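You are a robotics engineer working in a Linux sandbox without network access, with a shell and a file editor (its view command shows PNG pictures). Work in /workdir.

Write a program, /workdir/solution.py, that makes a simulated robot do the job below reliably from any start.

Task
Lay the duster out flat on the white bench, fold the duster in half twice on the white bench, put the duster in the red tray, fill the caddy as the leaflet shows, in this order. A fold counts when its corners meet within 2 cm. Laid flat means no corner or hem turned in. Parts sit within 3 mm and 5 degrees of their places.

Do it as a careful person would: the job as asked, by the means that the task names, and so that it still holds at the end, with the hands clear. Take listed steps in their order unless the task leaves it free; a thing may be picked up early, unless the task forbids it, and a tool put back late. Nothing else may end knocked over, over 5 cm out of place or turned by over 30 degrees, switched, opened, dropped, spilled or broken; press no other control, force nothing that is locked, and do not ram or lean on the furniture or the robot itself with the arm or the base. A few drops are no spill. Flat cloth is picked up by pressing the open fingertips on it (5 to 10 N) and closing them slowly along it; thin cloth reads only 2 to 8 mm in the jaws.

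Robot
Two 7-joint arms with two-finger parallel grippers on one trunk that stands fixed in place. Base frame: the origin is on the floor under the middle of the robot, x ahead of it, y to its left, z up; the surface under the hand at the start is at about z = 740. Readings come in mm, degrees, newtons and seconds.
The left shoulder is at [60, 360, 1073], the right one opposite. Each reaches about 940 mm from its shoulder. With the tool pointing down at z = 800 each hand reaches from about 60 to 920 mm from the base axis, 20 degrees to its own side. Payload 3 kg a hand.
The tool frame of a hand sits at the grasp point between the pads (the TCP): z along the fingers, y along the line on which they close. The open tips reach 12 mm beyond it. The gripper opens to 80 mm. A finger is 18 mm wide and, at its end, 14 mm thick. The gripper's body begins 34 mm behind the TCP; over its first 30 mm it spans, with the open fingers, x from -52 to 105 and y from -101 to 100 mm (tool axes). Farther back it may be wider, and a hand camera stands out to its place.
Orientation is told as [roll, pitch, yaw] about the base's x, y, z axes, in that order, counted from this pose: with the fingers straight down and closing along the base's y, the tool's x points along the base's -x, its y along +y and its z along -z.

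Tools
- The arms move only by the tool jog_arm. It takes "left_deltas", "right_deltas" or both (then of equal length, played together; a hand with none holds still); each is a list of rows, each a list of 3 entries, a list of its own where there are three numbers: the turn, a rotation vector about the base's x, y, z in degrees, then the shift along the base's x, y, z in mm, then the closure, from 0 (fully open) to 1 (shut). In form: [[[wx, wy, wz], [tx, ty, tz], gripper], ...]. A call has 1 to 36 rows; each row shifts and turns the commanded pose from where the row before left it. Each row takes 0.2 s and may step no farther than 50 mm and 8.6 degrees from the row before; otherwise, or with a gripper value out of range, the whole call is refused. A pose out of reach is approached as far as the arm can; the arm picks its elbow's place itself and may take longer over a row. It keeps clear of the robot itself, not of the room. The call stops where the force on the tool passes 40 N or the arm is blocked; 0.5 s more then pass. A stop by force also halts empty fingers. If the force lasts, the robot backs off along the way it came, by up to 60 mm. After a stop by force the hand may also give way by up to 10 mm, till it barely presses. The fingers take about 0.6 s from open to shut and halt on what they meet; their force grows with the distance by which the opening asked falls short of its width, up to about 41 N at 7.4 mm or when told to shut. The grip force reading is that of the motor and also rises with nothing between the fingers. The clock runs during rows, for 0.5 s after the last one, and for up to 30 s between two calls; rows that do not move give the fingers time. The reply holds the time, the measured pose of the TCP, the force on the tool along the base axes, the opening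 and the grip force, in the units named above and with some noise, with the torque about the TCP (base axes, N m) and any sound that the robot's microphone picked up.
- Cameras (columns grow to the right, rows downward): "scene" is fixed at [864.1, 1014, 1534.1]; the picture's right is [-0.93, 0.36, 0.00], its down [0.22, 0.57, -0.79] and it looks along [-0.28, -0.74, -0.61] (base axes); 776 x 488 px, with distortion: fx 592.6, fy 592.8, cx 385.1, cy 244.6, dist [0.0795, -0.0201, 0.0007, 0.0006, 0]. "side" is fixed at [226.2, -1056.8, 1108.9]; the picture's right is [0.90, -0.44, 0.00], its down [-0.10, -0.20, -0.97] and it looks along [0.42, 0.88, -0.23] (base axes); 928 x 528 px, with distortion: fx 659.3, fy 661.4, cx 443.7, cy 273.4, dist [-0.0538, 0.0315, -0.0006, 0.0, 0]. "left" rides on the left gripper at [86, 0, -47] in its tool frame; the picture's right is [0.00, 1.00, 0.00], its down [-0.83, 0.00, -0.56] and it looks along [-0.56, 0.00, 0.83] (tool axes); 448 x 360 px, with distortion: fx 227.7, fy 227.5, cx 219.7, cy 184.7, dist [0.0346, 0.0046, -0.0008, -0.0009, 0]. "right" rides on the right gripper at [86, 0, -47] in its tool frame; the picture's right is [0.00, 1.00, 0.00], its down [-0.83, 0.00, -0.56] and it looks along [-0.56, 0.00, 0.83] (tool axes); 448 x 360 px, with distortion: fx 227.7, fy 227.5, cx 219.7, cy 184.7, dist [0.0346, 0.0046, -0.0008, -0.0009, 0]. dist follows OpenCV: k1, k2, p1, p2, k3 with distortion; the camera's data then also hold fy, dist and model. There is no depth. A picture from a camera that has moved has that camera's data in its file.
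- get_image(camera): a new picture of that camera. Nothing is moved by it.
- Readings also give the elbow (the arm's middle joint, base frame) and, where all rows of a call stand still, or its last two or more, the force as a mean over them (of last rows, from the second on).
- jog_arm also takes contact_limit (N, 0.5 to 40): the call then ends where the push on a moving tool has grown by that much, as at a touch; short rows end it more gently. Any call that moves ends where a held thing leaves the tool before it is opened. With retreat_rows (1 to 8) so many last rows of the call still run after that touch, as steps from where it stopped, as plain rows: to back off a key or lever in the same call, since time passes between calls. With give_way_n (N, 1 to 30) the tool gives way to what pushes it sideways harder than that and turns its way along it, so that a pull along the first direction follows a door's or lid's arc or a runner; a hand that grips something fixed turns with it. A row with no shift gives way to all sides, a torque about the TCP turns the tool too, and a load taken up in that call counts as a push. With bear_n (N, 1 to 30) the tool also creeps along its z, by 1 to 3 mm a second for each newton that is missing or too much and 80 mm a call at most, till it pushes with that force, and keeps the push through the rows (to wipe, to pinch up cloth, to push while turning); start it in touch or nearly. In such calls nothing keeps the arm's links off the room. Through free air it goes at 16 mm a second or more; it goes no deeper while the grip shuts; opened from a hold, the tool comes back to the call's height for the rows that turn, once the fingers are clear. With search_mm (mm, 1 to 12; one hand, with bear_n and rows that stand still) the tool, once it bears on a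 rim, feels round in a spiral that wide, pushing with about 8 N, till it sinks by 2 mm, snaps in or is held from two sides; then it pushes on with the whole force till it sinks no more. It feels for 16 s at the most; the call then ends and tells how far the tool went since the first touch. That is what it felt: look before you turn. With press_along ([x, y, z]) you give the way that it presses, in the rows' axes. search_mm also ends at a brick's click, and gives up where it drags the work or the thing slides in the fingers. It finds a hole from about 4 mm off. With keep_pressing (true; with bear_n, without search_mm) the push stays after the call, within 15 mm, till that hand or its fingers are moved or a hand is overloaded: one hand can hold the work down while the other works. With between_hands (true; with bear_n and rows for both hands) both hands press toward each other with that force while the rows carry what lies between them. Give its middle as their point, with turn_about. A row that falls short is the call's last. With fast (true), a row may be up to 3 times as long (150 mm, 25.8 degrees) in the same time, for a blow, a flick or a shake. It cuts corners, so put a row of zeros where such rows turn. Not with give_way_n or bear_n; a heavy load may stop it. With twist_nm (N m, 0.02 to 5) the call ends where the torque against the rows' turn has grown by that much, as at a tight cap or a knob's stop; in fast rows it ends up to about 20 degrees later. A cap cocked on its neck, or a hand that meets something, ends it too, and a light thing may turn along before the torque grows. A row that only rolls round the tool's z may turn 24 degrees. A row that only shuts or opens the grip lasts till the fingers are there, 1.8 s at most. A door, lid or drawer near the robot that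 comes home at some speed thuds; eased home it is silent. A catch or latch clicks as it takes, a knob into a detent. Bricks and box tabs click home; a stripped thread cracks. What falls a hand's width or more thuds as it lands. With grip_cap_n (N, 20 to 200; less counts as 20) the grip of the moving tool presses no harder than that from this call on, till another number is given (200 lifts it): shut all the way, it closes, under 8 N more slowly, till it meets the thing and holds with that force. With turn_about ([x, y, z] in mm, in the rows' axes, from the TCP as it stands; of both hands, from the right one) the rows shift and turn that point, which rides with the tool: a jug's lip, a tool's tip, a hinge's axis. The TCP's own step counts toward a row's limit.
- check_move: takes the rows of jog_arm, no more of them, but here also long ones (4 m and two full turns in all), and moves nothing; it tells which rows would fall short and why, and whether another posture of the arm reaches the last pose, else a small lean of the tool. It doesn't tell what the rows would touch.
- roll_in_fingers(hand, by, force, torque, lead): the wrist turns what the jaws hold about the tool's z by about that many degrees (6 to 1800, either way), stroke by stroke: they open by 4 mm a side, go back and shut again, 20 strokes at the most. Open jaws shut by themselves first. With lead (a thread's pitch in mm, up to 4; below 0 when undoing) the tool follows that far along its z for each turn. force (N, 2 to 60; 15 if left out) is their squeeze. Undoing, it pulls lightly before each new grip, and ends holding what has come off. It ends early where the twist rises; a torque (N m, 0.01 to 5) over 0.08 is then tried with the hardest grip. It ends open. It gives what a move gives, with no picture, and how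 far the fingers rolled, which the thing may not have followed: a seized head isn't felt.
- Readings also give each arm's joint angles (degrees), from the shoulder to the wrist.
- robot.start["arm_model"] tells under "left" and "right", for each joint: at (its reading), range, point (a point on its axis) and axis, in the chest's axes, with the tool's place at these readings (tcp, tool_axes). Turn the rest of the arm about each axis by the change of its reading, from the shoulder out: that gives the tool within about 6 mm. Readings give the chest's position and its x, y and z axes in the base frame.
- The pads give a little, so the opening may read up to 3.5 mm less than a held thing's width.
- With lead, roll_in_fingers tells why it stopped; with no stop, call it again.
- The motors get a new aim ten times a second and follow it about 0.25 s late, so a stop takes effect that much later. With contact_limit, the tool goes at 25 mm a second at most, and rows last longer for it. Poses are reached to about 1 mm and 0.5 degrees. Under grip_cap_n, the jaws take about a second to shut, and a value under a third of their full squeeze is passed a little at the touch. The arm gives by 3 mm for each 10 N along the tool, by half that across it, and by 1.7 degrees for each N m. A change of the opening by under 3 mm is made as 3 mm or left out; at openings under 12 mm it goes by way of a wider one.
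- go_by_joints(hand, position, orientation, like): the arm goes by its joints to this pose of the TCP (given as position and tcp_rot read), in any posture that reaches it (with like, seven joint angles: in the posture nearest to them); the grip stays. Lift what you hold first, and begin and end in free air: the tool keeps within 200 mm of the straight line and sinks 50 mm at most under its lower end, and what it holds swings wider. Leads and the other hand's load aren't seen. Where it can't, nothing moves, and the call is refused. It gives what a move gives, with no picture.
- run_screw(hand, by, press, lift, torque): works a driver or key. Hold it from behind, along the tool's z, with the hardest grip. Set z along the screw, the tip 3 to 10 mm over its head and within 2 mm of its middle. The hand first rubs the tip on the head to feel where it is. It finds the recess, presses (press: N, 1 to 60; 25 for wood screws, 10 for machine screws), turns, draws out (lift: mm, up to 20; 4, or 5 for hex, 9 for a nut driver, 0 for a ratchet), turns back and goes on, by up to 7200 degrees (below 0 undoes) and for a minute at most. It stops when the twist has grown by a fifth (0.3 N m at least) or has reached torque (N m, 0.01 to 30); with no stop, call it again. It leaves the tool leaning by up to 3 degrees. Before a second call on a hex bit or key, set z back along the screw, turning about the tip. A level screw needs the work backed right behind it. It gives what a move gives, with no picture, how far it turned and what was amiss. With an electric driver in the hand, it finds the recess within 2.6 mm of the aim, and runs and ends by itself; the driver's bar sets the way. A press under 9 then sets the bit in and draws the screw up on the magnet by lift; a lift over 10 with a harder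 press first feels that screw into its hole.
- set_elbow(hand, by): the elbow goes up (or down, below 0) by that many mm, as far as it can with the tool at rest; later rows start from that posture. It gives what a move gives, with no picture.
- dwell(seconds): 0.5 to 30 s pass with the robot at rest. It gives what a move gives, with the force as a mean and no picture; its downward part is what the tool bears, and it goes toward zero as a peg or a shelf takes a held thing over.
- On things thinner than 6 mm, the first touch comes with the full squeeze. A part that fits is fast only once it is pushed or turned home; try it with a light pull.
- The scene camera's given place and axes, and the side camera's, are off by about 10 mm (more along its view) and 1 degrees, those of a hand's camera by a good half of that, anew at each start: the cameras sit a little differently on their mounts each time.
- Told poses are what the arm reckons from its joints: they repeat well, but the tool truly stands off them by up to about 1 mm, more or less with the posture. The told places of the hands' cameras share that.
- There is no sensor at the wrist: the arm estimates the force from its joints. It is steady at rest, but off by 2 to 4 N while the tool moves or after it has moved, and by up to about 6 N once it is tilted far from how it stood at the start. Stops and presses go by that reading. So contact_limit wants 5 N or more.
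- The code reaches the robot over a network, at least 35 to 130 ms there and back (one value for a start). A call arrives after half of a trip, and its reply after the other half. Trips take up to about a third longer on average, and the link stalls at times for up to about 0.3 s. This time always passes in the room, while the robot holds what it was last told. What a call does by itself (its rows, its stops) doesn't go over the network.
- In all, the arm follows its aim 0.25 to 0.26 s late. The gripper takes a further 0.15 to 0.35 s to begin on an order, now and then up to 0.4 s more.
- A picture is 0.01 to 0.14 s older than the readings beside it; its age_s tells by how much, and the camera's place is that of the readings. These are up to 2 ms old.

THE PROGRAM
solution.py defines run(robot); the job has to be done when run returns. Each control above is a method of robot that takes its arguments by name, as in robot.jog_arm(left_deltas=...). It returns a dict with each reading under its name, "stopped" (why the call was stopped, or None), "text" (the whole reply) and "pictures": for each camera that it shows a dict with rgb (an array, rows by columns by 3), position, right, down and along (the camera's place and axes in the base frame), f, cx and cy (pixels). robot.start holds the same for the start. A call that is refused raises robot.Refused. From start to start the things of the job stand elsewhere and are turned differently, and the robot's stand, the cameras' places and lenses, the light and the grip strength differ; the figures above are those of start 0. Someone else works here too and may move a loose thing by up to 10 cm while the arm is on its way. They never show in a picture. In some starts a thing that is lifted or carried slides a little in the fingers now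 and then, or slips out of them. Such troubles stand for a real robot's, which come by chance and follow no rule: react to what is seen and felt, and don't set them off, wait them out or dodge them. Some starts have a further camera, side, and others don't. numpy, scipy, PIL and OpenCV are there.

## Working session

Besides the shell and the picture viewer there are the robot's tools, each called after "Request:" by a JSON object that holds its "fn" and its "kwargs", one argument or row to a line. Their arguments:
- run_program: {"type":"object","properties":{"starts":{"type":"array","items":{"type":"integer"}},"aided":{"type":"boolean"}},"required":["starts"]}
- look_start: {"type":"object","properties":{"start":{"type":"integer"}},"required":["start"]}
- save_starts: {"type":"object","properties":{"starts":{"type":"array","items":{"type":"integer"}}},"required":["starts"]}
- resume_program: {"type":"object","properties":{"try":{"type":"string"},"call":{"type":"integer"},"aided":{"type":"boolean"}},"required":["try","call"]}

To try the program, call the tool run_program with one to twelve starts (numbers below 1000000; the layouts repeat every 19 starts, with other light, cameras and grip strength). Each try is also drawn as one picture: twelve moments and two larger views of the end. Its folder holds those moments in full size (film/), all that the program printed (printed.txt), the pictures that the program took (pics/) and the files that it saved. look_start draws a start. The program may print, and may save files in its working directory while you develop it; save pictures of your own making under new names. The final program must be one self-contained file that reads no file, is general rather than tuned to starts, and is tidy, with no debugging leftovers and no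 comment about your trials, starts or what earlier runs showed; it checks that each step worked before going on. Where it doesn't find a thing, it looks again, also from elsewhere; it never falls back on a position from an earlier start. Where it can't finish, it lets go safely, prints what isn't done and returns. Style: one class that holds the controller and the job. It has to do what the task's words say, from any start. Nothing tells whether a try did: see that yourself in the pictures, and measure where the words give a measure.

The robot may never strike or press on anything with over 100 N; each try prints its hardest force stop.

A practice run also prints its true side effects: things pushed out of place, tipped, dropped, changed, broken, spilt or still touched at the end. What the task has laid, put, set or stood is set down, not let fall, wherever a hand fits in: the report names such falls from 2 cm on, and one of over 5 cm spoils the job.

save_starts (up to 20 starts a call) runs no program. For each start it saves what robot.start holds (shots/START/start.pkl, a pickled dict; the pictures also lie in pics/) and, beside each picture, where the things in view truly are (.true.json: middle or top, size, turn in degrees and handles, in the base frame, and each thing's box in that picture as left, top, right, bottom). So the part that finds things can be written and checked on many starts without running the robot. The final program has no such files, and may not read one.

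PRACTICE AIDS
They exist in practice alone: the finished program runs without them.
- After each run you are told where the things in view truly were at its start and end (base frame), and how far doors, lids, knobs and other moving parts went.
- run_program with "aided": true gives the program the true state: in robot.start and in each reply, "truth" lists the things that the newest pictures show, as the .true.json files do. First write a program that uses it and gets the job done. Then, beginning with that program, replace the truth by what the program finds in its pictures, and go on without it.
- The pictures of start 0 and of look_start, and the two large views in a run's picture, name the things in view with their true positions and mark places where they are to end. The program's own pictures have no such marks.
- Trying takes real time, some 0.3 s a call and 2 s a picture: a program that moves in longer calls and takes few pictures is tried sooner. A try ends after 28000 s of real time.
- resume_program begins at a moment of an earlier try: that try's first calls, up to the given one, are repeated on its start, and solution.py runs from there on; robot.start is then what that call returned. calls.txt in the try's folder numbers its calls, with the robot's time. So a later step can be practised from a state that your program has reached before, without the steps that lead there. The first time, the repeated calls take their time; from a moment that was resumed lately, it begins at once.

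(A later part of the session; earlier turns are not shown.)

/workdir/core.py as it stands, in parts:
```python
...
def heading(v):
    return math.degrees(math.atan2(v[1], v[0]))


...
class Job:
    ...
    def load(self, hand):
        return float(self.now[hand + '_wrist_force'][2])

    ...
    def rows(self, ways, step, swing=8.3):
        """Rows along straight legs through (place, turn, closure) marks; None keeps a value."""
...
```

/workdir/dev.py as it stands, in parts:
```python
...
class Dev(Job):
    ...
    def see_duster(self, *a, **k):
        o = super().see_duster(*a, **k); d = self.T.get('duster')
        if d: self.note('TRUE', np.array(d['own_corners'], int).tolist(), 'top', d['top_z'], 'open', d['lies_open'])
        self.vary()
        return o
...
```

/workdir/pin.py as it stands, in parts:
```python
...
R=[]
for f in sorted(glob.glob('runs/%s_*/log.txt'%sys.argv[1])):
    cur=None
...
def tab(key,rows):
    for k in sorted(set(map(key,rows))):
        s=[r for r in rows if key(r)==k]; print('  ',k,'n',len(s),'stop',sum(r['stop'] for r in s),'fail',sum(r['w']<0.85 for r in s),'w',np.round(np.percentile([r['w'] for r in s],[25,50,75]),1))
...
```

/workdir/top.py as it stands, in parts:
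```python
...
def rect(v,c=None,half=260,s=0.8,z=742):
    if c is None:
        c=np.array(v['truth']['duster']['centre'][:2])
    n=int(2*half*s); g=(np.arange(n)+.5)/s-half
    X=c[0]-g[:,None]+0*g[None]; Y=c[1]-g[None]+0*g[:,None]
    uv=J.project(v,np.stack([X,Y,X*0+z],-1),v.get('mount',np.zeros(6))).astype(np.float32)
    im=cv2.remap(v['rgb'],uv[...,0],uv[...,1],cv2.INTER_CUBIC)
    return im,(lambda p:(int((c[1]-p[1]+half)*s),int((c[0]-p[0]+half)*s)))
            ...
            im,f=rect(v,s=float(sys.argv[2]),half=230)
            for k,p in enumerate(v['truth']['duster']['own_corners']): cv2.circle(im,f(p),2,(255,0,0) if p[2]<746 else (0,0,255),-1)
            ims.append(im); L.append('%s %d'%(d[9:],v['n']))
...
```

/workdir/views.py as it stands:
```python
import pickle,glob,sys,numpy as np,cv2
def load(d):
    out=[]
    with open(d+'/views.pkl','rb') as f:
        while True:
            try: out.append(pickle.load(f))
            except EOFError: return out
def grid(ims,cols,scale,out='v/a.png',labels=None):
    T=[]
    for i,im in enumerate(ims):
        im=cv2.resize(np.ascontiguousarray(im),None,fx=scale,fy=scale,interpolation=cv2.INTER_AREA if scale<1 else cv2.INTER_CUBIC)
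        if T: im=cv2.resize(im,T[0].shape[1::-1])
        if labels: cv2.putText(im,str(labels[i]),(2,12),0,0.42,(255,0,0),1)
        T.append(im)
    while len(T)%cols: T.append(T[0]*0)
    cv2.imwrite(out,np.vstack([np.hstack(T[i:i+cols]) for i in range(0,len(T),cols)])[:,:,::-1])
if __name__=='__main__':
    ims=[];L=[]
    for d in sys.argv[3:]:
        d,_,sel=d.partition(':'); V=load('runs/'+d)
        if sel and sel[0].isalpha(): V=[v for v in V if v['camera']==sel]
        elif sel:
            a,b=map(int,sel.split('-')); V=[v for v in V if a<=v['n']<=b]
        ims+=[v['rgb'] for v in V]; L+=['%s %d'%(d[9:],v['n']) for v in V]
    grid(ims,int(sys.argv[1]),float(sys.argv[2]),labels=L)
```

```bash
cd /workdir; cat > hk.py <<'E'
import sys,glob,numpy as np,cv2
from top import *
ims=[];L=[];rows=[]
for d in sorted(glob.glob('runs/%s_*'%sys.argv[1])):
    V=[v for v in load(d) if 'duster' in v['truth']]
    for a,v in zip(V,V[1:]):
        l=v.get('last')
        if not l or l['kind']!='hem' or v['truth']['duster']['lies_open']<0.8: continue
        C=np.array(v['truth']['duster']['own_corners'],float); m=C.mean(0)
        for h in ('left','right'):
            k=np.argmin(np.linalg.norm(C[:,:2]-l['at'][h][:2],axis=1)); p=C[k]
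            st=l['styles'][h]; rel=p-l['at'][h]; rel[1]*=1 if h=='left' else -1
            rows.append((l['holds'][h],st[0],st[1],round(np.linalg.norm(st[2])),round(abs(heading(st[2]))),round(l['width'][h],1),int(rel[0]),int(rel[1]),int(p[2]),h[0],d[14:],v['n'],v['truth']['duster']['lies_open'],rect(v,c=l['at'][h][:2],half=55,s=1.0),p))
rows.sort(key=lambda r:(r[0][1],r[3],r[2],r[0][0]))
for r in rows:
    im,f=r[13]; im=im.copy(); cv2.circle(im,f(r[14]),2,(255,0,0),-1)
    if r[9]=='r': im=im[:,::-1].copy()
    cv2.putText(im,'o%d h%d s%d/%d'%r[1:5],(1,95),0,0.36,(0,0,255),1); cv2.putText(im,'z%d %s %s'%(r[8]-740,r[10],r[11]),(1,107),0,0.36,(0,0,255),1)
    ims.append(im); L.append('m%d i%d %s'%(r[0][0],r[0][1],r[9]))
print(len(ims)); grid(ims,15,1.0,labels=L)
E
python3 hk.py 016
```

```text
94
```

View /workdir/v/a.png

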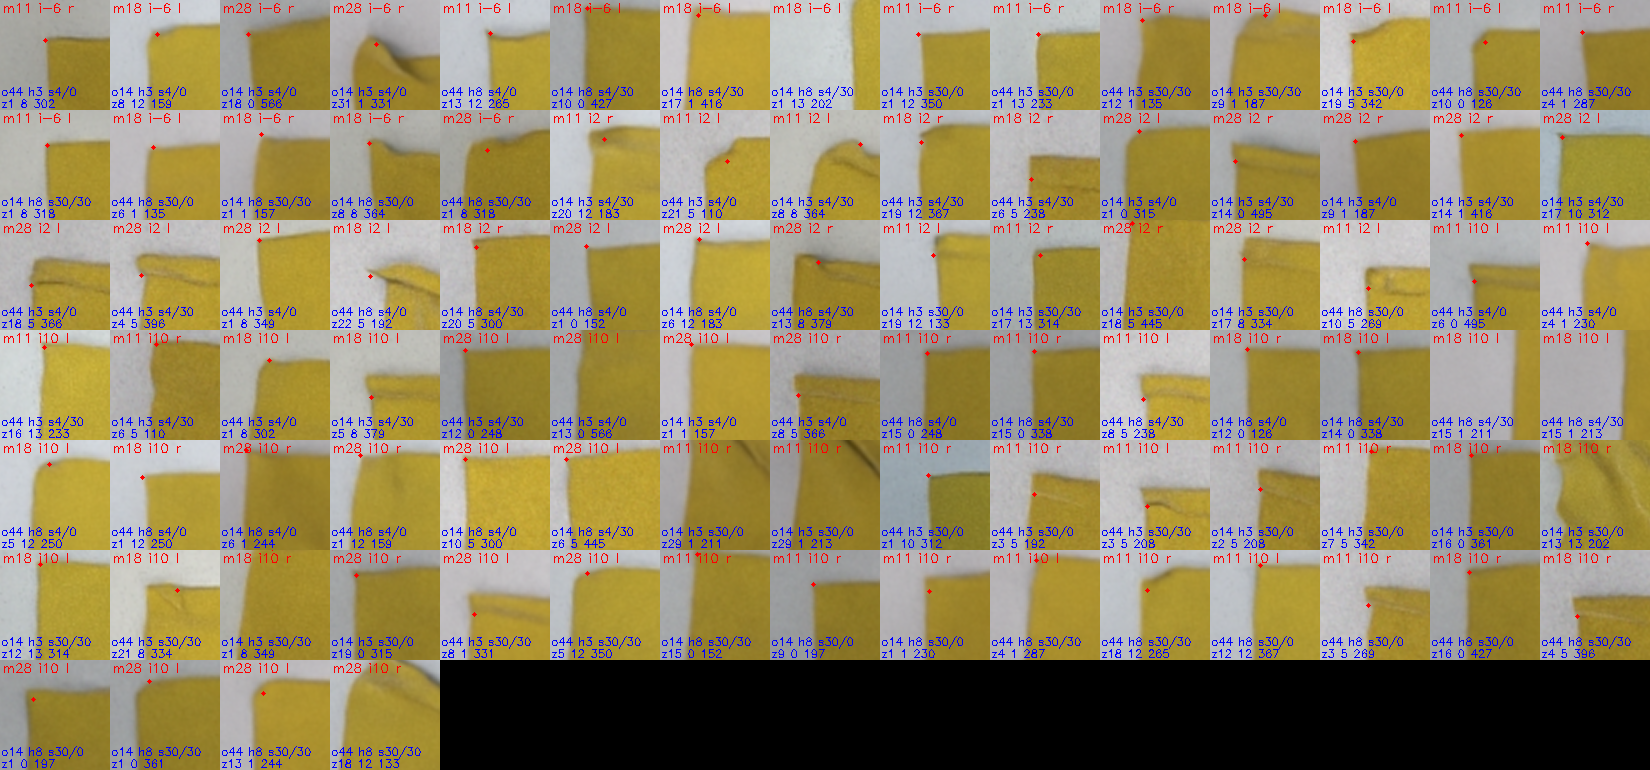

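```bash
cd /workdir; for s in 0 1 5 10 12 13; do grep -B14 -A1 FOLD1 runs/016_start$s/log.txt | grep -e sheet -e FOLD -e pinched -e closed -e STOP -e SHORT | sed 's/np.float64//g' | cut -c1-170; grep -B1 FOLD2 runs/016_start$s/log.txt | cut -c1-150; done; python3 top.py 7 0.58 016_start0:434-452 016_start1:416-449 016_start5:450-480 016_start10:319-336 016_start12:374-391 016_start13:340-369
```

```text
[434 752.0|1944] sheet [[362, -378], [693, -379], [703, -50], [370, -43]] [331. 329. 334. 336.] stray 4.3 cut 6.8
[442 771.4|1992] closed {'left': ((754.6), (-2.3)), 'right': ((755.0), (0.5))}
[443 772.2|1995] pinched {'left': 2.2, 'right': 2.2}
[449 788.3|2054] sheet [[339, -219], [644, -374], [712, -238], [420, -75]] [343. 151. 335. 166.] stray 10.3 cut 15.6
[449 788.3|2054] FOLD1 [[-16.0, -14.0, 1.0], [-29.0, -25.0, 14.0]]
[416 779.2|2031] sheet [[379, -366], [713, -381], [721, -52], [393, -30]] [335. 329. 329. 336.] stray 4.2 cut 6.5
[424 798.1|2080] closed {'left': ((755.1), (-1.3)), 'right': ((755.3), (-2.9))}
[425 799.4|2086] pinched {'left': 2.7, 'right': 2.4}
[431 815.2|2137] sheet [[381, -216], [668, -391], [752, -246], [467, -77]] [336. 167. 331. 164.] stray 8.5 cut 11.9
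[431 815.2|2137] FOLD1 [[-2.0, 5.0, 0.0], [-3.0, 6.0, 6.0]]
[446 845.8|2261] sheet [[436, -250], [621, -278], [627, -117], [459, -84]] [188. 161. 171. 168.] stray 16.1 cut 18.5
[446 845.8|2261] FOLD2 spread 70 [[3, -19, -1], [-25, 22, -5], [-15, 6, -2], [36, -9, 9]]
[445 806.1|1999] sheet [[439, -61], [461, -396], [793, -369], [769, -38]] [336. 332. 332. 331.] stray 2.7 cut 4.4
[452 816.2|2018] sheet [[438, -60], [462, -395], [795, -367], [768, -37]] [336. 334. 332. 330.] stray 2.6 cut 3.7
[458 838.8|2075] closed {'left': ((755.1), (-2.0)), 'right': ((755.3), (-3.2))}
[459 839.7|2078] pinched {'left': 2.5, 'right': 2.2}
[465 855.3|2125] sheet [[432, -228], [722, -394], [804, -249], [512, -85]] [334. 167. 334. 164.] stray 3.0 cut 4.5
[465 855.3|2125] FOLD1 [[39.0, 1.0, 0.0], [-40.0, 1.0, 0.0]]
[477 882.1|2227] sheet [[467, -247], [676, -283], [673, -113], [512, -84]] [213. 169. 164. 168.] stray 32.2 cut 39.9
[477 882.1|2227] FOLD2 spread 104 [[25, -45, -3], [15, -26, -2], [-16, 51, -2], [-24, 21, 7]]
[319 645.9|2058] sheet [[416, -384], [748, -400], [762, -71], [434, -51]] [332. 329. 329. 334.] stray 2.9 cut 3.5
[326 660.9|2096] closed {'left': ((755.2), (-0.8)), 'right': ((755.3), (-2.6))}
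[327 661.7|2103] pinched {'left': 2.5, 'right': 2.5}
[333 678.0|2155] sheet [[425, -240], [717, -414], [799, -270], [508, -105]] [341. 166. 336. 159.] stray 8.0 cut 10.2
[333 678.0|2155] FOLD1 [[-2.0, 10.0, 1.0], [14.0, 10.0, 2.0]]
[374 684.0|1814] sheet [[384, -386], [719, -388], [720, -58], [389, -51]] [335. 330. 331. 335.] stray 4.7 cut 7.3
[381 703.2|1863] closed {'left': ((755.3), (0.0)), 'right': ((755.1), (-1.8))}
[382 704.5|1868] pinched {'left': 2.3, 'right': 2.3}
[388 720.3|1920] sheet [[387, -210], [669, -385], [752, -239], [466, -73]] [332. 168. 331. 158.] stray 6.7 cut 7.1
[388 720.3|1920] FOLD1 [[39.0, 2.0, 0.0], [-1.0, -11.0, 11.0]]
[334 626.6|1755] sheet [[387, -45], [371, -374], [699, -384], [715, -49]] [329. 328. 336. 328.] stray 3.8 cut 5.4
[341 637.3|1776] sheet [[387, -45], [372, -374], [699, -385], [715, -49]] [329. 327. 336. 328.] stray 3.9 cut 6.0
[346 649.3|1808] closed {'left': ((755.2), (-2.0)), 'right': ((755.5), (-3.9))}
[347 650.1|1811] pinched {'left': 2.5, 'right': 2.5}
[353 667.5|1871] sheet [[380, -218], [667, -385], [752, -244], [463, -78]] [331. 165. 333. 163.] stray 7.0 cut 10.0
[353 667.5|1871] FOLD1 [[19.0, 15.0, 0.0], [29.0, 6.0, 0.0]]
[366 693.9|1976] sheet [[411, -244], [615, -277], [625, -98], [452, -88]] [206. 179. 173. 161.] stray 34.7 cut 38.6
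[366 693.9|1976] FOLD2 spread 103 [[5, -28, 0], [29, -46, -4], [-31, 38, -4], [-4, 36, 6]]
```

View /workdir/v/a.png

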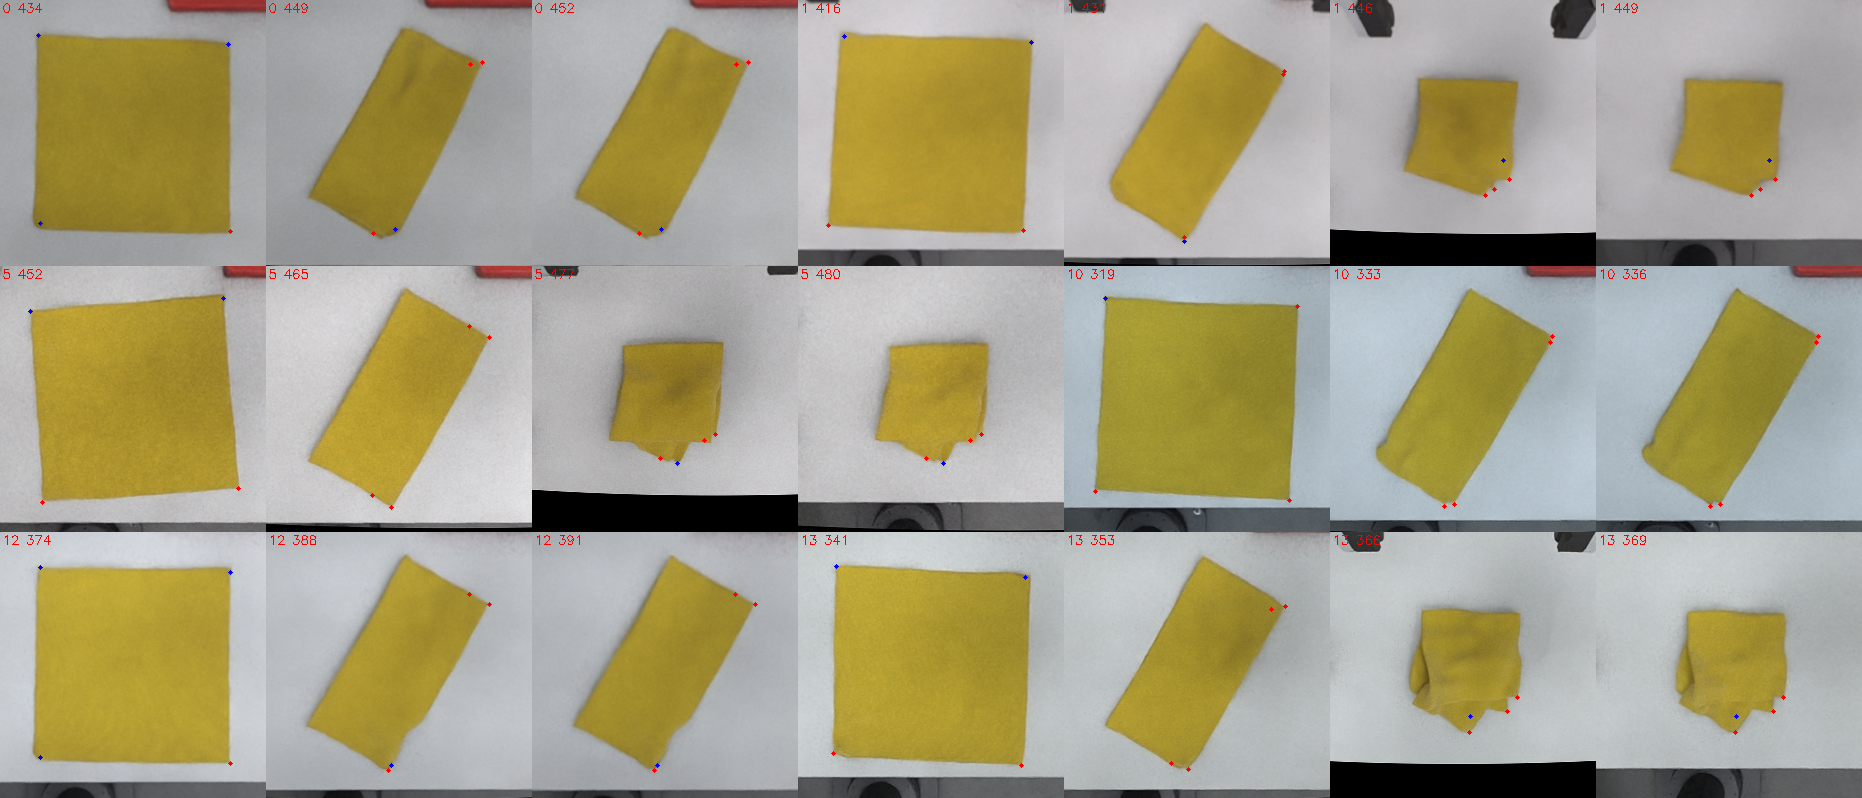

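```bash
cd /workdir; for s in 1 5 13; do grep -B12 FOLD2 runs/016_start$s/log.txt | grep -e pinched ; done; grep -h -i -e pinch -e width runs/009*/log.txt | tail -8 | cut -c1-160; cat >> pin.py <<'E'
print('stopped'); tab(lambda r:(r['kind'],r['i']),[r for r in R if r['stop']])
E
python3 pin.py 016 | tail -9; python3 views.py 4 0.7 016_start2:22-33 016_start9:31-49
```

```text
[440 832.4|2192] pinched {'left': 4.2, 'right': 2.4}
[471 868.6|2164] pinched {'left': 3.5, 'right': 2.2}
[360 680.4|1915] pinched {'left': 3.6, 'right': 2.5}
[102.7|   81] pinch left [583.1, -80.2, 753.6] [0.3, -0.4, -89.4] F [0.8, -0.2, 6.9] w 2.8 8.2 None
[102.7|   81] pinch right [585.9, -373.2, 754.0] [-0.2, 0.1, 90.4] F [-0.6, -0.2, 6.0] w 2.5 20.1 None
[102.7|   81] pinched [[731, -53, 746], [733, -390, 741], [441, -398, 743], [439, -63, 744]] top 760.0 open 0.88
[132.2|  196] pinch left [613.1, -176.1, 755.8] [0.2, -12.2, -129.9] F [1.0, -0.3, 7.3] w 4.5 14.6 None
[132.2|  196] pinch right [528.6, -275.5, 756.6] [-0.3, -11.6, 50.1] F [0.6, -1.6, 7.2] w 3.0 42.1 None
[132.2|  196] pinched [[402, -193, 741], [632, -388, 741], [628, -391, 744], [404, -194, 747]] top 764.0 open 0.47
   ends n 64 stop 4 fail 0 w [2.8 3.6 4.5]
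   hem n 192 stop 26 fail 52 w [0.  2.  2.4]
stopped
   ('D', 0) n 2 stop 2 fail 0 w [2.9 3.5 4. ]
   ('edge', 8) n 3 stop 3 fail 0 w [2.4 2.4 3.9]
   ('ends', 0) n 4 stop 4 fail 0 w [2.3 3.8 6.6]
   ('hem', -6.0) n 8 stop 8 fail 4 w [0.  0.9 1.8]
   ('hem', 2.0) n 9 stop 9 fail 5 w [0.  0.  1.9]
   ('hem', 10.0) n 9 stop 9 fail 0 w [2.2 2.2 2.5]
```

View /workdir/v/a.png

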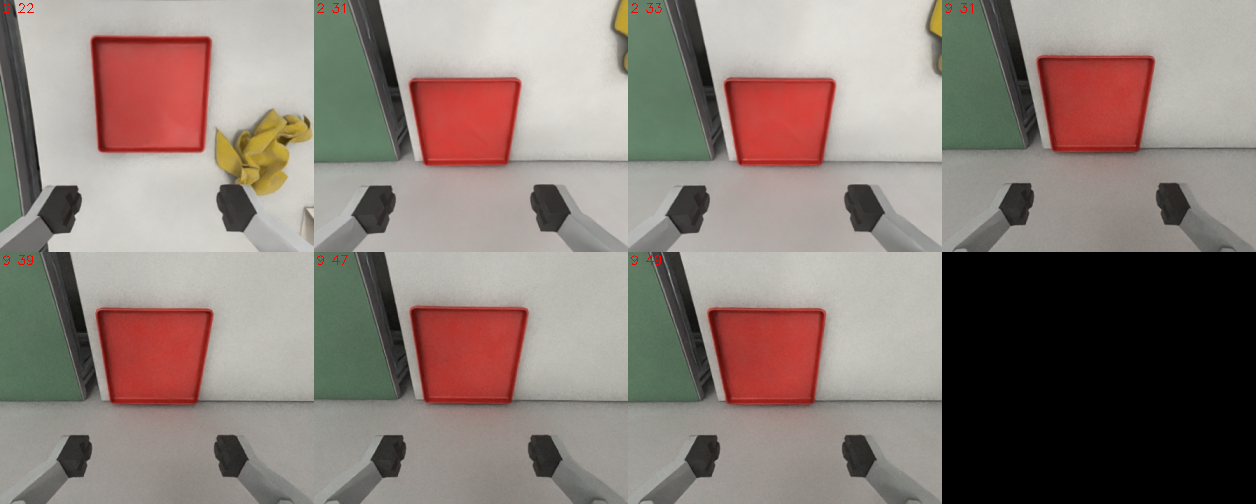

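```bash
cd /workdir && ls && wc -l src/*.py
```

```text
__pycache__
cal.py
core.py
core_old.py
dev.py
e1.py
e10.py
e11.py
e12.py
e13.py
e2.py
e3.py
e4.py
e5.py
e6.py
e7.py
e8.py
e9.py
ed.py
hk.py
hooks.py
last.sh
lib.py
mk.sh
mont.py
pics
pin.py
runs
seq.py
setup.py
shots
solution.py
src
start0
t1.py
t10.py
t2.py
t3.py
t4.py
t5.py
t6.py
t7.py
t8.py
t9.py
top.py
truth.py
v
views.py
  181 src/a_head.py
  132 src/b_motion.py
  172 src/c_see.py
  149 src/d_survey.py
  104 src/e_shape.py
  308 src/f_cloth.py
  147 src/g_caddy.py
   23 src/h_main.py
 1216 total
```

```bash
cd /workdir && cat src/a_head.py src/b_motion.py
```

```text
import math
from itertools import permutations, zip_longest

import cv2
import numpy as np
from scipy.optimize import least_squares
from scipy.spatial import cKDTree
from scipy.spatial.transform import Rotation

HANDS = ('left', 'right')
UP = np.array([0.0, 0.0, 1.0])
AHEAD = np.array([1.0, 0.0, 0.0])
ACROSS = np.array([0.0, 1.0, 0.0])
STILL = np.zeros(3)
FINGERS_DOWN = np.diag([-1.0, 1.0, -1.0])
SHOULDER = {'left': np.array([60.0, 360.0, 1073.0]), 'right': np.array([60.0, -360.0, 1073.0])}
MID_YAW = {'left': -45.0, 'right': 45.0}
CAMERA = np.array([86.0, 0.0, -47.0])
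HAND_BOXES = [((-21, -102, -125), (21, 102, -34)), ((-53, -18, -110), (-21, 18, -46)),
              ((21, -17, -110), (110, 17, -49)), ((-70, -70, -230), (47, 70, -108))]
CLEAR_ROWS = 245
BENCH = 740.0
TOUCH = BENCH + 14.0
BENCH_DEPTH = 680.0
BENCH_WIDTH = 1180.0
SIDE = 333.0
FLOOR = 4.0
RIM = 34.0


def unit(v):
    v = np.asarray(v, float)
    return v / (np.linalg.norm(v, axis=-1, keepdims=True) + 1e-12)


def at(p, z):
    return np.array([p[0], p[1], z], float)


def gap(a, b):
    return math.hypot(a[0] - b[0], a[1] - b[1])


def heading(v):
    return math.degrees(math.atan2(v[1], v[0]))


def ray(degrees):
    return np.array([math.cos(math.radians(degrees)), math.sin(math.radians(degrees)), 0.0])


def wrap(degrees, period=360.0):
    return (degrees + period / 2) % period - period / 2


def spin(vector):
    return Rotation.from_rotvec(np.array(vector, float), degrees=True).as_matrix()


def facing(out, lean=0.0):
    """Fingers down, the camera on the side `out`, the hand leaning that way by `lean`."""
    out = unit(at(out, 0))
    return spin(lean * np.cross(UP, out)) @ spin((heading(out) - 180) * UP) @ FINGERS_DOWN


def posed(points, pose):
    """Points of a thing that stands on the bench at pose (x, y, yaw)."""
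    return points @ spin(pose[2] * UP).T + at(pose, BENCH)


def evenly(points, spacing):
    """Evenly spaced points, counter-clockwise, along a closed line in the plane."""
    if cv2.contourArea(points.astype(np.float32), True) < 0:
        points = points[::-1]
    closed = np.vstack([points, points[:1]])
    run = np.r_[0, np.cumsum(np.linalg.norm(np.diff(closed, axis=0), axis=1))]
    marks = np.arange(spacing / 2, run[-1], spacing)
    return np.column_stack([np.interp(marks, run, closed[:, 0]), np.interp(marks, run, closed[:, 1]), np.zeros(len(marks))])


def tiers(top, *stack):
    """A thing made of tiers (height reached, length, breadth or 0 if round, tone) with the tone of its top.

    A tone is brightness, redness and yellowness against the bench. The result holds points that span the
    thing's hull, points that cover its skin, and marks: place, normal, tone and the area that each stands for."""
    hull, skin, marks, floor = [], [], [], 0.0
    for height, length, breadth, tone in stack:
        half = np.array([length, breadth or length, 0]) / 2
        if breadth:
            rim = [half * (x, y, 0) for x, y in ((1, 1), (-1, 1), (-1, -1), (1, -1))]
            faces = [(half * (ray(a) + ray(a + 90) * s), ray(a), abs(half @ ray(a + 90)) * 2 / 3) for a in range(0, 360, 90) for s in (-0.6, 0, 0.6)]
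        else:
            rim = [half * ray(a) for a in range(0, 360, 15)]
            faces = [(half * ray(a), ray(a), length * math.pi / 12) for a in range(0, 360, 30)]
        hull += [p + z * UP for p in rim for z in (floor, height)]
        count = max(1, round((height - floor) / 16))
        around = np.vstack([evenly(np.array(rim)[:, :2], 7 + length / 20), rim if breadth else rim[:1]])
        skin += [around + z * UP for z in np.linspace(height, floor, count, endpoint=False)]
        for z in floor + (np.arange(count) + 0.5) * (height - floor) / count:
            marks += [np.r_[p + z * UP, normal, tone, width * (height - floor) / count] for p, normal, width in faces]
        floor = height
    if length > 100:
        spots = [STILL] + [(x, y, 0) for x in np.linspace(-0.92, 0.92, 7) for y in (-0.88, 0, 0.88)]
    else:
        spots = [STILL] + [ray(a) * 0.55 for a in range(0, 360, 60)]
    lid = [np.r_[half * p + floor * UP, UP, top, 4 * half[0] * half[1] / len(spots)] for p in spots]
    skin += [around * share + floor * UP for share in ((0.25, 0.5, 0.75) if length > 100 else (0.4,))]
    return {'hull': np.array(hull), 'skin': np.vstack(skin), 'marks': np.array(lid + marks), 'height': floor,
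            'round': not stack[0][2], 'girth': stack[0][1], 'neck': length}


def stance(thing, tip=STILL, seated=False):
    """The thing turned by `tip` and set on the bench or in its pocket, ringed by marks that must not look like it."""
    turn = spin(tip)
    hull, marks = thing['hull'] @ turn.T, thing['marks'].copy()
    origin = -at((hull.max(0) + hull.min(0)) / 2, hull[:, 2].min() - FLOOR * seated)
    hull += origin
    marks[:, :3], marks[:, 3:6] = marks[:, :3] @ turn.T + origin, marks[:, 3:6] @ turn.T
    marks = marks[marks[:, 2] >= RIM * seated]
    colour = np.hypot(marks[:, 7], marks[:, 8])
    tone = marks[np.argmax(colour + 0.1 * (marks[:, 5] > 0.7)), 6:9]
    outline = cv2.convexHull(hull[:, :2].astype(np.float32))[:, 0]
    outline = evenly(outline, cv2.arcLength(outline, True) / 20)
    outward = np.cross(unit(np.roll(outline, -1, 0) - np.roll(outline, 1, 0)), UP)
    ring = [np.r_[at(p + out * 9, hull[:, 2].max()), out, tone, -1] for p, out in zip(outline, outward)]
    upright = not np.any(tip)
    key = marks[np.hypot(marks[:, 0], marks[:, 1]) < 25]
    return dict(thing, hull=hull, skin=thing['skin'] @ turn.T + origin, marks=np.vstack([marks] + ring * (not seated)),
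                key=key[::1 + len(key) // 14], turn=turn, origin=origin, upright=upright,
                yaws=[0] if upright and thing['round'] else range(0, 180 if upright else 360, 15))


def leaflet():
    """The leaflet's leaning face about the orange disc in its plan view, with points that fill its bulk."""
    dark, paper, orange = (-1.3, 0, 0), (-0.05, 0.01, 0.02), (-0.6, 0.25, 0.22)
    spots = [(0, 35, orange), (-10, 35, orange), (10, 35, orange), (-214, 60, orange), (-57, 35, (-1.0, 0.22, 0.11)), (-228, 85, (-1.0, -0.08, -0.2))]
    spots += [(u, z, dark) for u, z in ((-75, 58), (-30, 58), (35, 58), (75, 58), (-75, 20), (75, 20), (-40, 99), (43, 99), (-160, 33))]
    spots += [(u, z, paper) for u, z in ((-95, 25), (-95, 90), (94, 25), (94, 90), (-40, 7), (50, 7), (-270, 15), (-125, 100))]
    marks = np.array([np.r_[u, 0.54 * z, z, 0, -0.88, 0.47, tone, 1] for u, z, tone in spots])
    face = [(u, 0.54 * z, z) for u in np.linspace(-312, 108, 22) for z in np.linspace(0, 265, 16)]
    prop = [(u, y, z) for u in (-312, 108) for y in np.linspace(0, 193, 9) for z in np.linspace(0, 265, 9) if y > 0.54 * z]
    return {'marks': marks, 'key': marks[:1], 'skin': np.array(face + prop), 'yaws': range(-120, -59, 5)}


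REST = {'left': (np.array([420.0, 230.0, 1080.0]), facing(ACROSS)), 'right': (np.array([430.0, -450.0, 1080.0]), facing(-ACROSS))}
TRAY = stance(tiers((-0.5, 0.31, 0.16), (24, 243, 243, (-0.9, 0.33, 0.17))))
CADDY = stance(tiers((-0.95, 0, -0.015), (34, 210, 128, (-1.5, 0, 0))))
LEAFLET = leaflet()
PARTS = {
    'loupe': tiers((-0.22, -0.048, -0.065), (40, 29, 0, (-0.55, 0, 0)), (58, 30, 0, (-1.25, 0, 0))),
    'can': tiers((-0.9, 0, 0), (84, 34, 0, (-1.15, -0.14, 0.04)), (108, 30, 0, (-1.35, 0, 0))),
    'tube': tiers((0.2, 0, 0.01), (60, 26, 0, (-0.45, 0, 0.01)), (78, 26, 0, (-0.75, 0, 0)), (102, 27, 0, (-0.42, 0, 0.01))),
    'bottle': tiers((0.19, 0, 0.01), (82, 40, 0, (-0.9, -0.06, -0.16)), (105, 22, 0, (-0.4, 0, 0))),
    'pot': tiers((-0.24, 0.24, 0.24), (20, 44, 0, (-0.9, 0.2, 0.18)), (38, 44, 0, (-0.82, 0.1, 0.1)), (60, 45, 0, (-0.72, 0.26, 0.24))),
    'block': tiers((-0.68, 0.27, 0.15), (65, 44, 20, (-1.1, 0.24, 0.125))),
    'brush': tiers((-0.2, 0.08, 0.19), (66, 30, 16, (-0.72, 0.075, 0.23)), (82, 27, 10, (-0.75, 0.09, 0.24))),
}
POCKETS = {'loupe': (79.2, 34), 'can': (27.5, 34), 'tube': (-22.5, 34), 'bottle': (-76, 34),
           'brush': (70, -34), 'pot': (0, -33.5), 'block': (-70, -34)}
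UPRIGHT = {name: stance(part) for name, part in PARTS.items()}
SEATED = {name: stance(part, seated=True) for name, part in PARTS.items()}


class GiveUp(Exception):
    pass


class Job:
    def __init__(self, robot):
        self.robot = robot
        self.now = robot.start
        self.closure = {h: 0.0 if self.width(h) > 70 else 1 - self.width(h) / 80 for h in HANDS}
        self.mount = {h: np.zeros(6) for h in HANDS}
        self.things = {}
        self.misses = dict.fromkeys(PARTS, 0)
        self.near_edge = self.right_edge = self.zone = self.tray_home = None
        self.luck = np.random.default_rng(0)

    def note(self, *words):
        pass


    # ---------------------------------------------------------------- motion

    def place(self, hand):
        return np.array(self.now[hand + '_position'], float)

    def turn(self, hand):
        return Rotation.from_euler('xyz', self.now[hand + '_tcp_rot'], degrees=True).as_matrix() @ FINGERS_DOWN

    def width(self, hand):
        return float(self.now[hand + '_grip_width'])

    def load(self, hand):
        return float(self.now[hand + '_wrist_force'][2])

    def holds(self, hand):
        return self.closure[hand] > 0.99 and self.width(hand) > 0.8

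    @staticmethod
    def split(hand, place, turn):
        """Tilt and yaw of a pose, the yaw counted so that the wrist never winds past its ends."""
        axis = np.cross(-UP, turn[:, 2])
        tilt = unit(axis) * math.degrees(math.atan2(np.linalg.norm(axis), -turn[2, 2]))
        middle = heading(place - SHOULDER[hand]) + MID_YAW[hand]
        return tilt, middle + wrap(heading(-(spin(-tilt) @ turn)[:, 0]) - middle)

    def wound(self, hand, place, turn):
        """How many degrees the wrist stands from the middle of its range at this pose."""
        return abs(self.split(hand, place, turn)[1] - heading(place - SHOULDER[hand]) - MID_YAW[hand])

    def rows(self, ways, step, swing=8.3):
        """Rows along straight legs through (place, turn, closure) marks; None keeps a value."""
        ways = {h: w if isinstance(w, list) else [w] for h, w in ways.items()}
        last = {h: (self.place(h), self.turn(h), self.closure[h]) for h in ways}
        rows = {h: [] for h in ways}
        for marks in zip_longest(*ways.values(), fillvalue=()):
            legs, count = {}, 1
            for hand, mark in zip(ways, marks):
                start = last[hand]
                end = tuple(s if m is None else m for m, s in zip(mark + (None,) * 3, start))
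                (tilt0, yaw0), (tilt1, yaw1) = self.split(hand, *start[:2]), self.split(hand, *end[:2])
                legs[hand] = (start, end, tilt0, yaw0, tilt1, yaw1)
                angle = math.hypot(np.linalg.norm(tilt1 - tilt0) + 0.3 * abs(yaw1 - yaw0), yaw1 - yaw0)
                count = max(count, math.ceil(np.linalg.norm(end[0] - start[0]) / step), math.ceil(angle / swing))
            for hand, (start, end, tilt0, yaw0, tilt1, yaw1) in legs.items():
                before = start[1]
                for share in np.arange(1, count + 1) / count:
                    turn = spin(tilt0 + (tilt1 - tilt0) * share) @ spin((yaw0 + (yaw1 - yaw0) * share) * UP) @ FINGERS_DOWN
                    rows[hand].append([Rotation.from_matrix(turn @ before.T).as_rotvec(degrees=True).tolist(),
                                       ((end[0] - start[0]) / count).tolist(),
                                       float(start[2] + (end[2] - start[2]) * share)])
                    before = turn
                last[hand] = end
        return rows, last

    def jog(self, rows, **options):
        """Plays rows; tells whether they ran to their end."""
        for first in range(0, len(next(iter(rows.values()))), 36):
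            part = {h: r[first:first + 36] for h, r in rows.items()}
            self.now = self.robot.jog_arm(**{h + '_deltas': r for h, r in part.items()}, **options)
            for hand, played in part.items():
                self.closure[hand] = played[-1][2]
            if self.now['stopped']:
                self.note('STOP', self.now['stopped'][:90], self.place(hand).round(), self.now[hand + '_wrist_force'])
                return False
        return True

    def move(self, ways, step=45.0, rest=0, **options):
        """Moves the hands together through their marks; tells whether they all arrived."""
        rows, goal = self.rows(ways, step)
        for hand in rows:
            rows[hand] += [[[0, 0, 0], [0, 0, 0], float(goal[hand][2])]] * rest
        if not self.jog(rows, **options):
            return False
        arrived = all(np.linalg.norm(self.place(h) - goal[h][0]) < 9 and
                      Rotation.from_matrix(self.turn(h) @ goal[h][1].T).magnitude() < 0.06 for h in rows)
        self.note(*(() if arrived else ('SHORT', {h: (self.place(h).round().tolist(), goal[h][0].round().tolist()) for h in rows}, [t[t.find('row'):][:150] for t in self.now['text'].split('\n') if 'out of reach' in t])))
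        return arrived

    def reachable(self, ways):
        rows = self.rows(ways, 300.0, 50.0)[0]
        try:
            text = self.robot.check_move(**{h + '_deltas': r[:36] for h, r in rows.items()})['text']
        except self.robot.Refused:
            return False
        self.note(*(('NOREACH', text[:170]) if 'fall short' in text else ()))
        return 'fall short' not in text

    def shift(self, steps, **options):
        return self.move({h: (self.place(h) + s,) for h, s in steps.items()}, **options)

    def jaws(self, widths, count=1, **options):
        return self.jog({h: [[[0, 0, 0], [0, 0, 0], 1 - w / 80]] * count for h, w in widths.items()}, **options)

    def risen(self, hand, level):
        return (at(self.place(hand), max(self.place(hand)[2], level)),)

    def unwind(self, hand):
        """Brings an arm whose elbow or wrist has wandered off back to its plain posture, at its resting place."""
        joints = self.now[hand + '_joint angles']
        self.note(hand, 'joints', np.round(joints).tolist())
        if max(abs(joints[2]), abs(joints[4])) < 50:
            return
        place, turn = REST[hand]
        side = 1 if hand == 'right' else -1
        bearing, yaw = heading(place - SHOULDER[hand]), self.split(hand, place, turn)[1]
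        self.move({hand: self.risen(hand, 1080)})
        try:
            self.now = self.robot.go_by_joints(hand=hand, position=place.tolist(),
                                               orientation=Rotation.from_matrix(turn @ FINGERS_DOWN).as_euler('xyz', degrees=True).tolist(),
                                               like=[side * bearing, -20, 0, 135, 0, 65, side * (bearing - yaw)])
        except self.robot.Refused:
            self.move({hand: REST[hand]})
        self.note(hand, 'unwound', np.round(self.now[hand + '_joint angles']).tolist())

    def skins(self, *left_out):
        return np.vstack([posed(thing['skin'], pose) for name, (thing, pose) in self.things.items() if name not in left_out])

    @staticmethod
    def clearance(place, turn, opening, points, fingers=1.0):
        """The least distance between a hand at this pose and these points or the bench; the fingers' is weighted."""
        jaw = opening / 2
        boxes = HAND_BOXES + [((-9, -jaw - 15, -12), (9, jaw + 15, 12)), ((-11, -jaw - 25, -34), (11, jaw + 25, -12))]
        local = (points - place) @ turn
        local = local[np.abs(local).max(1) < 300]
        least = min(weight * np.linalg.norm(np.maximum(0, np.maximum(low - local, local - high)), axis=1).min(initial=100)
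                    for (low, high), weight in zip(boxes, (1, 1, 1, 1, fingers, fingers)))
        return min(least, min(place[2] + np.minimum(low * turn[2], high * turn[2]).sum() for low, high in HAND_BOXES) - BENCH + 10)

    @staticmethod
    def in_range(hand, place, turn):
        return 260 < np.linalg.norm((place - 207 * turn[:, 2] - SHOULDER[hand])[:2]) < 786
```

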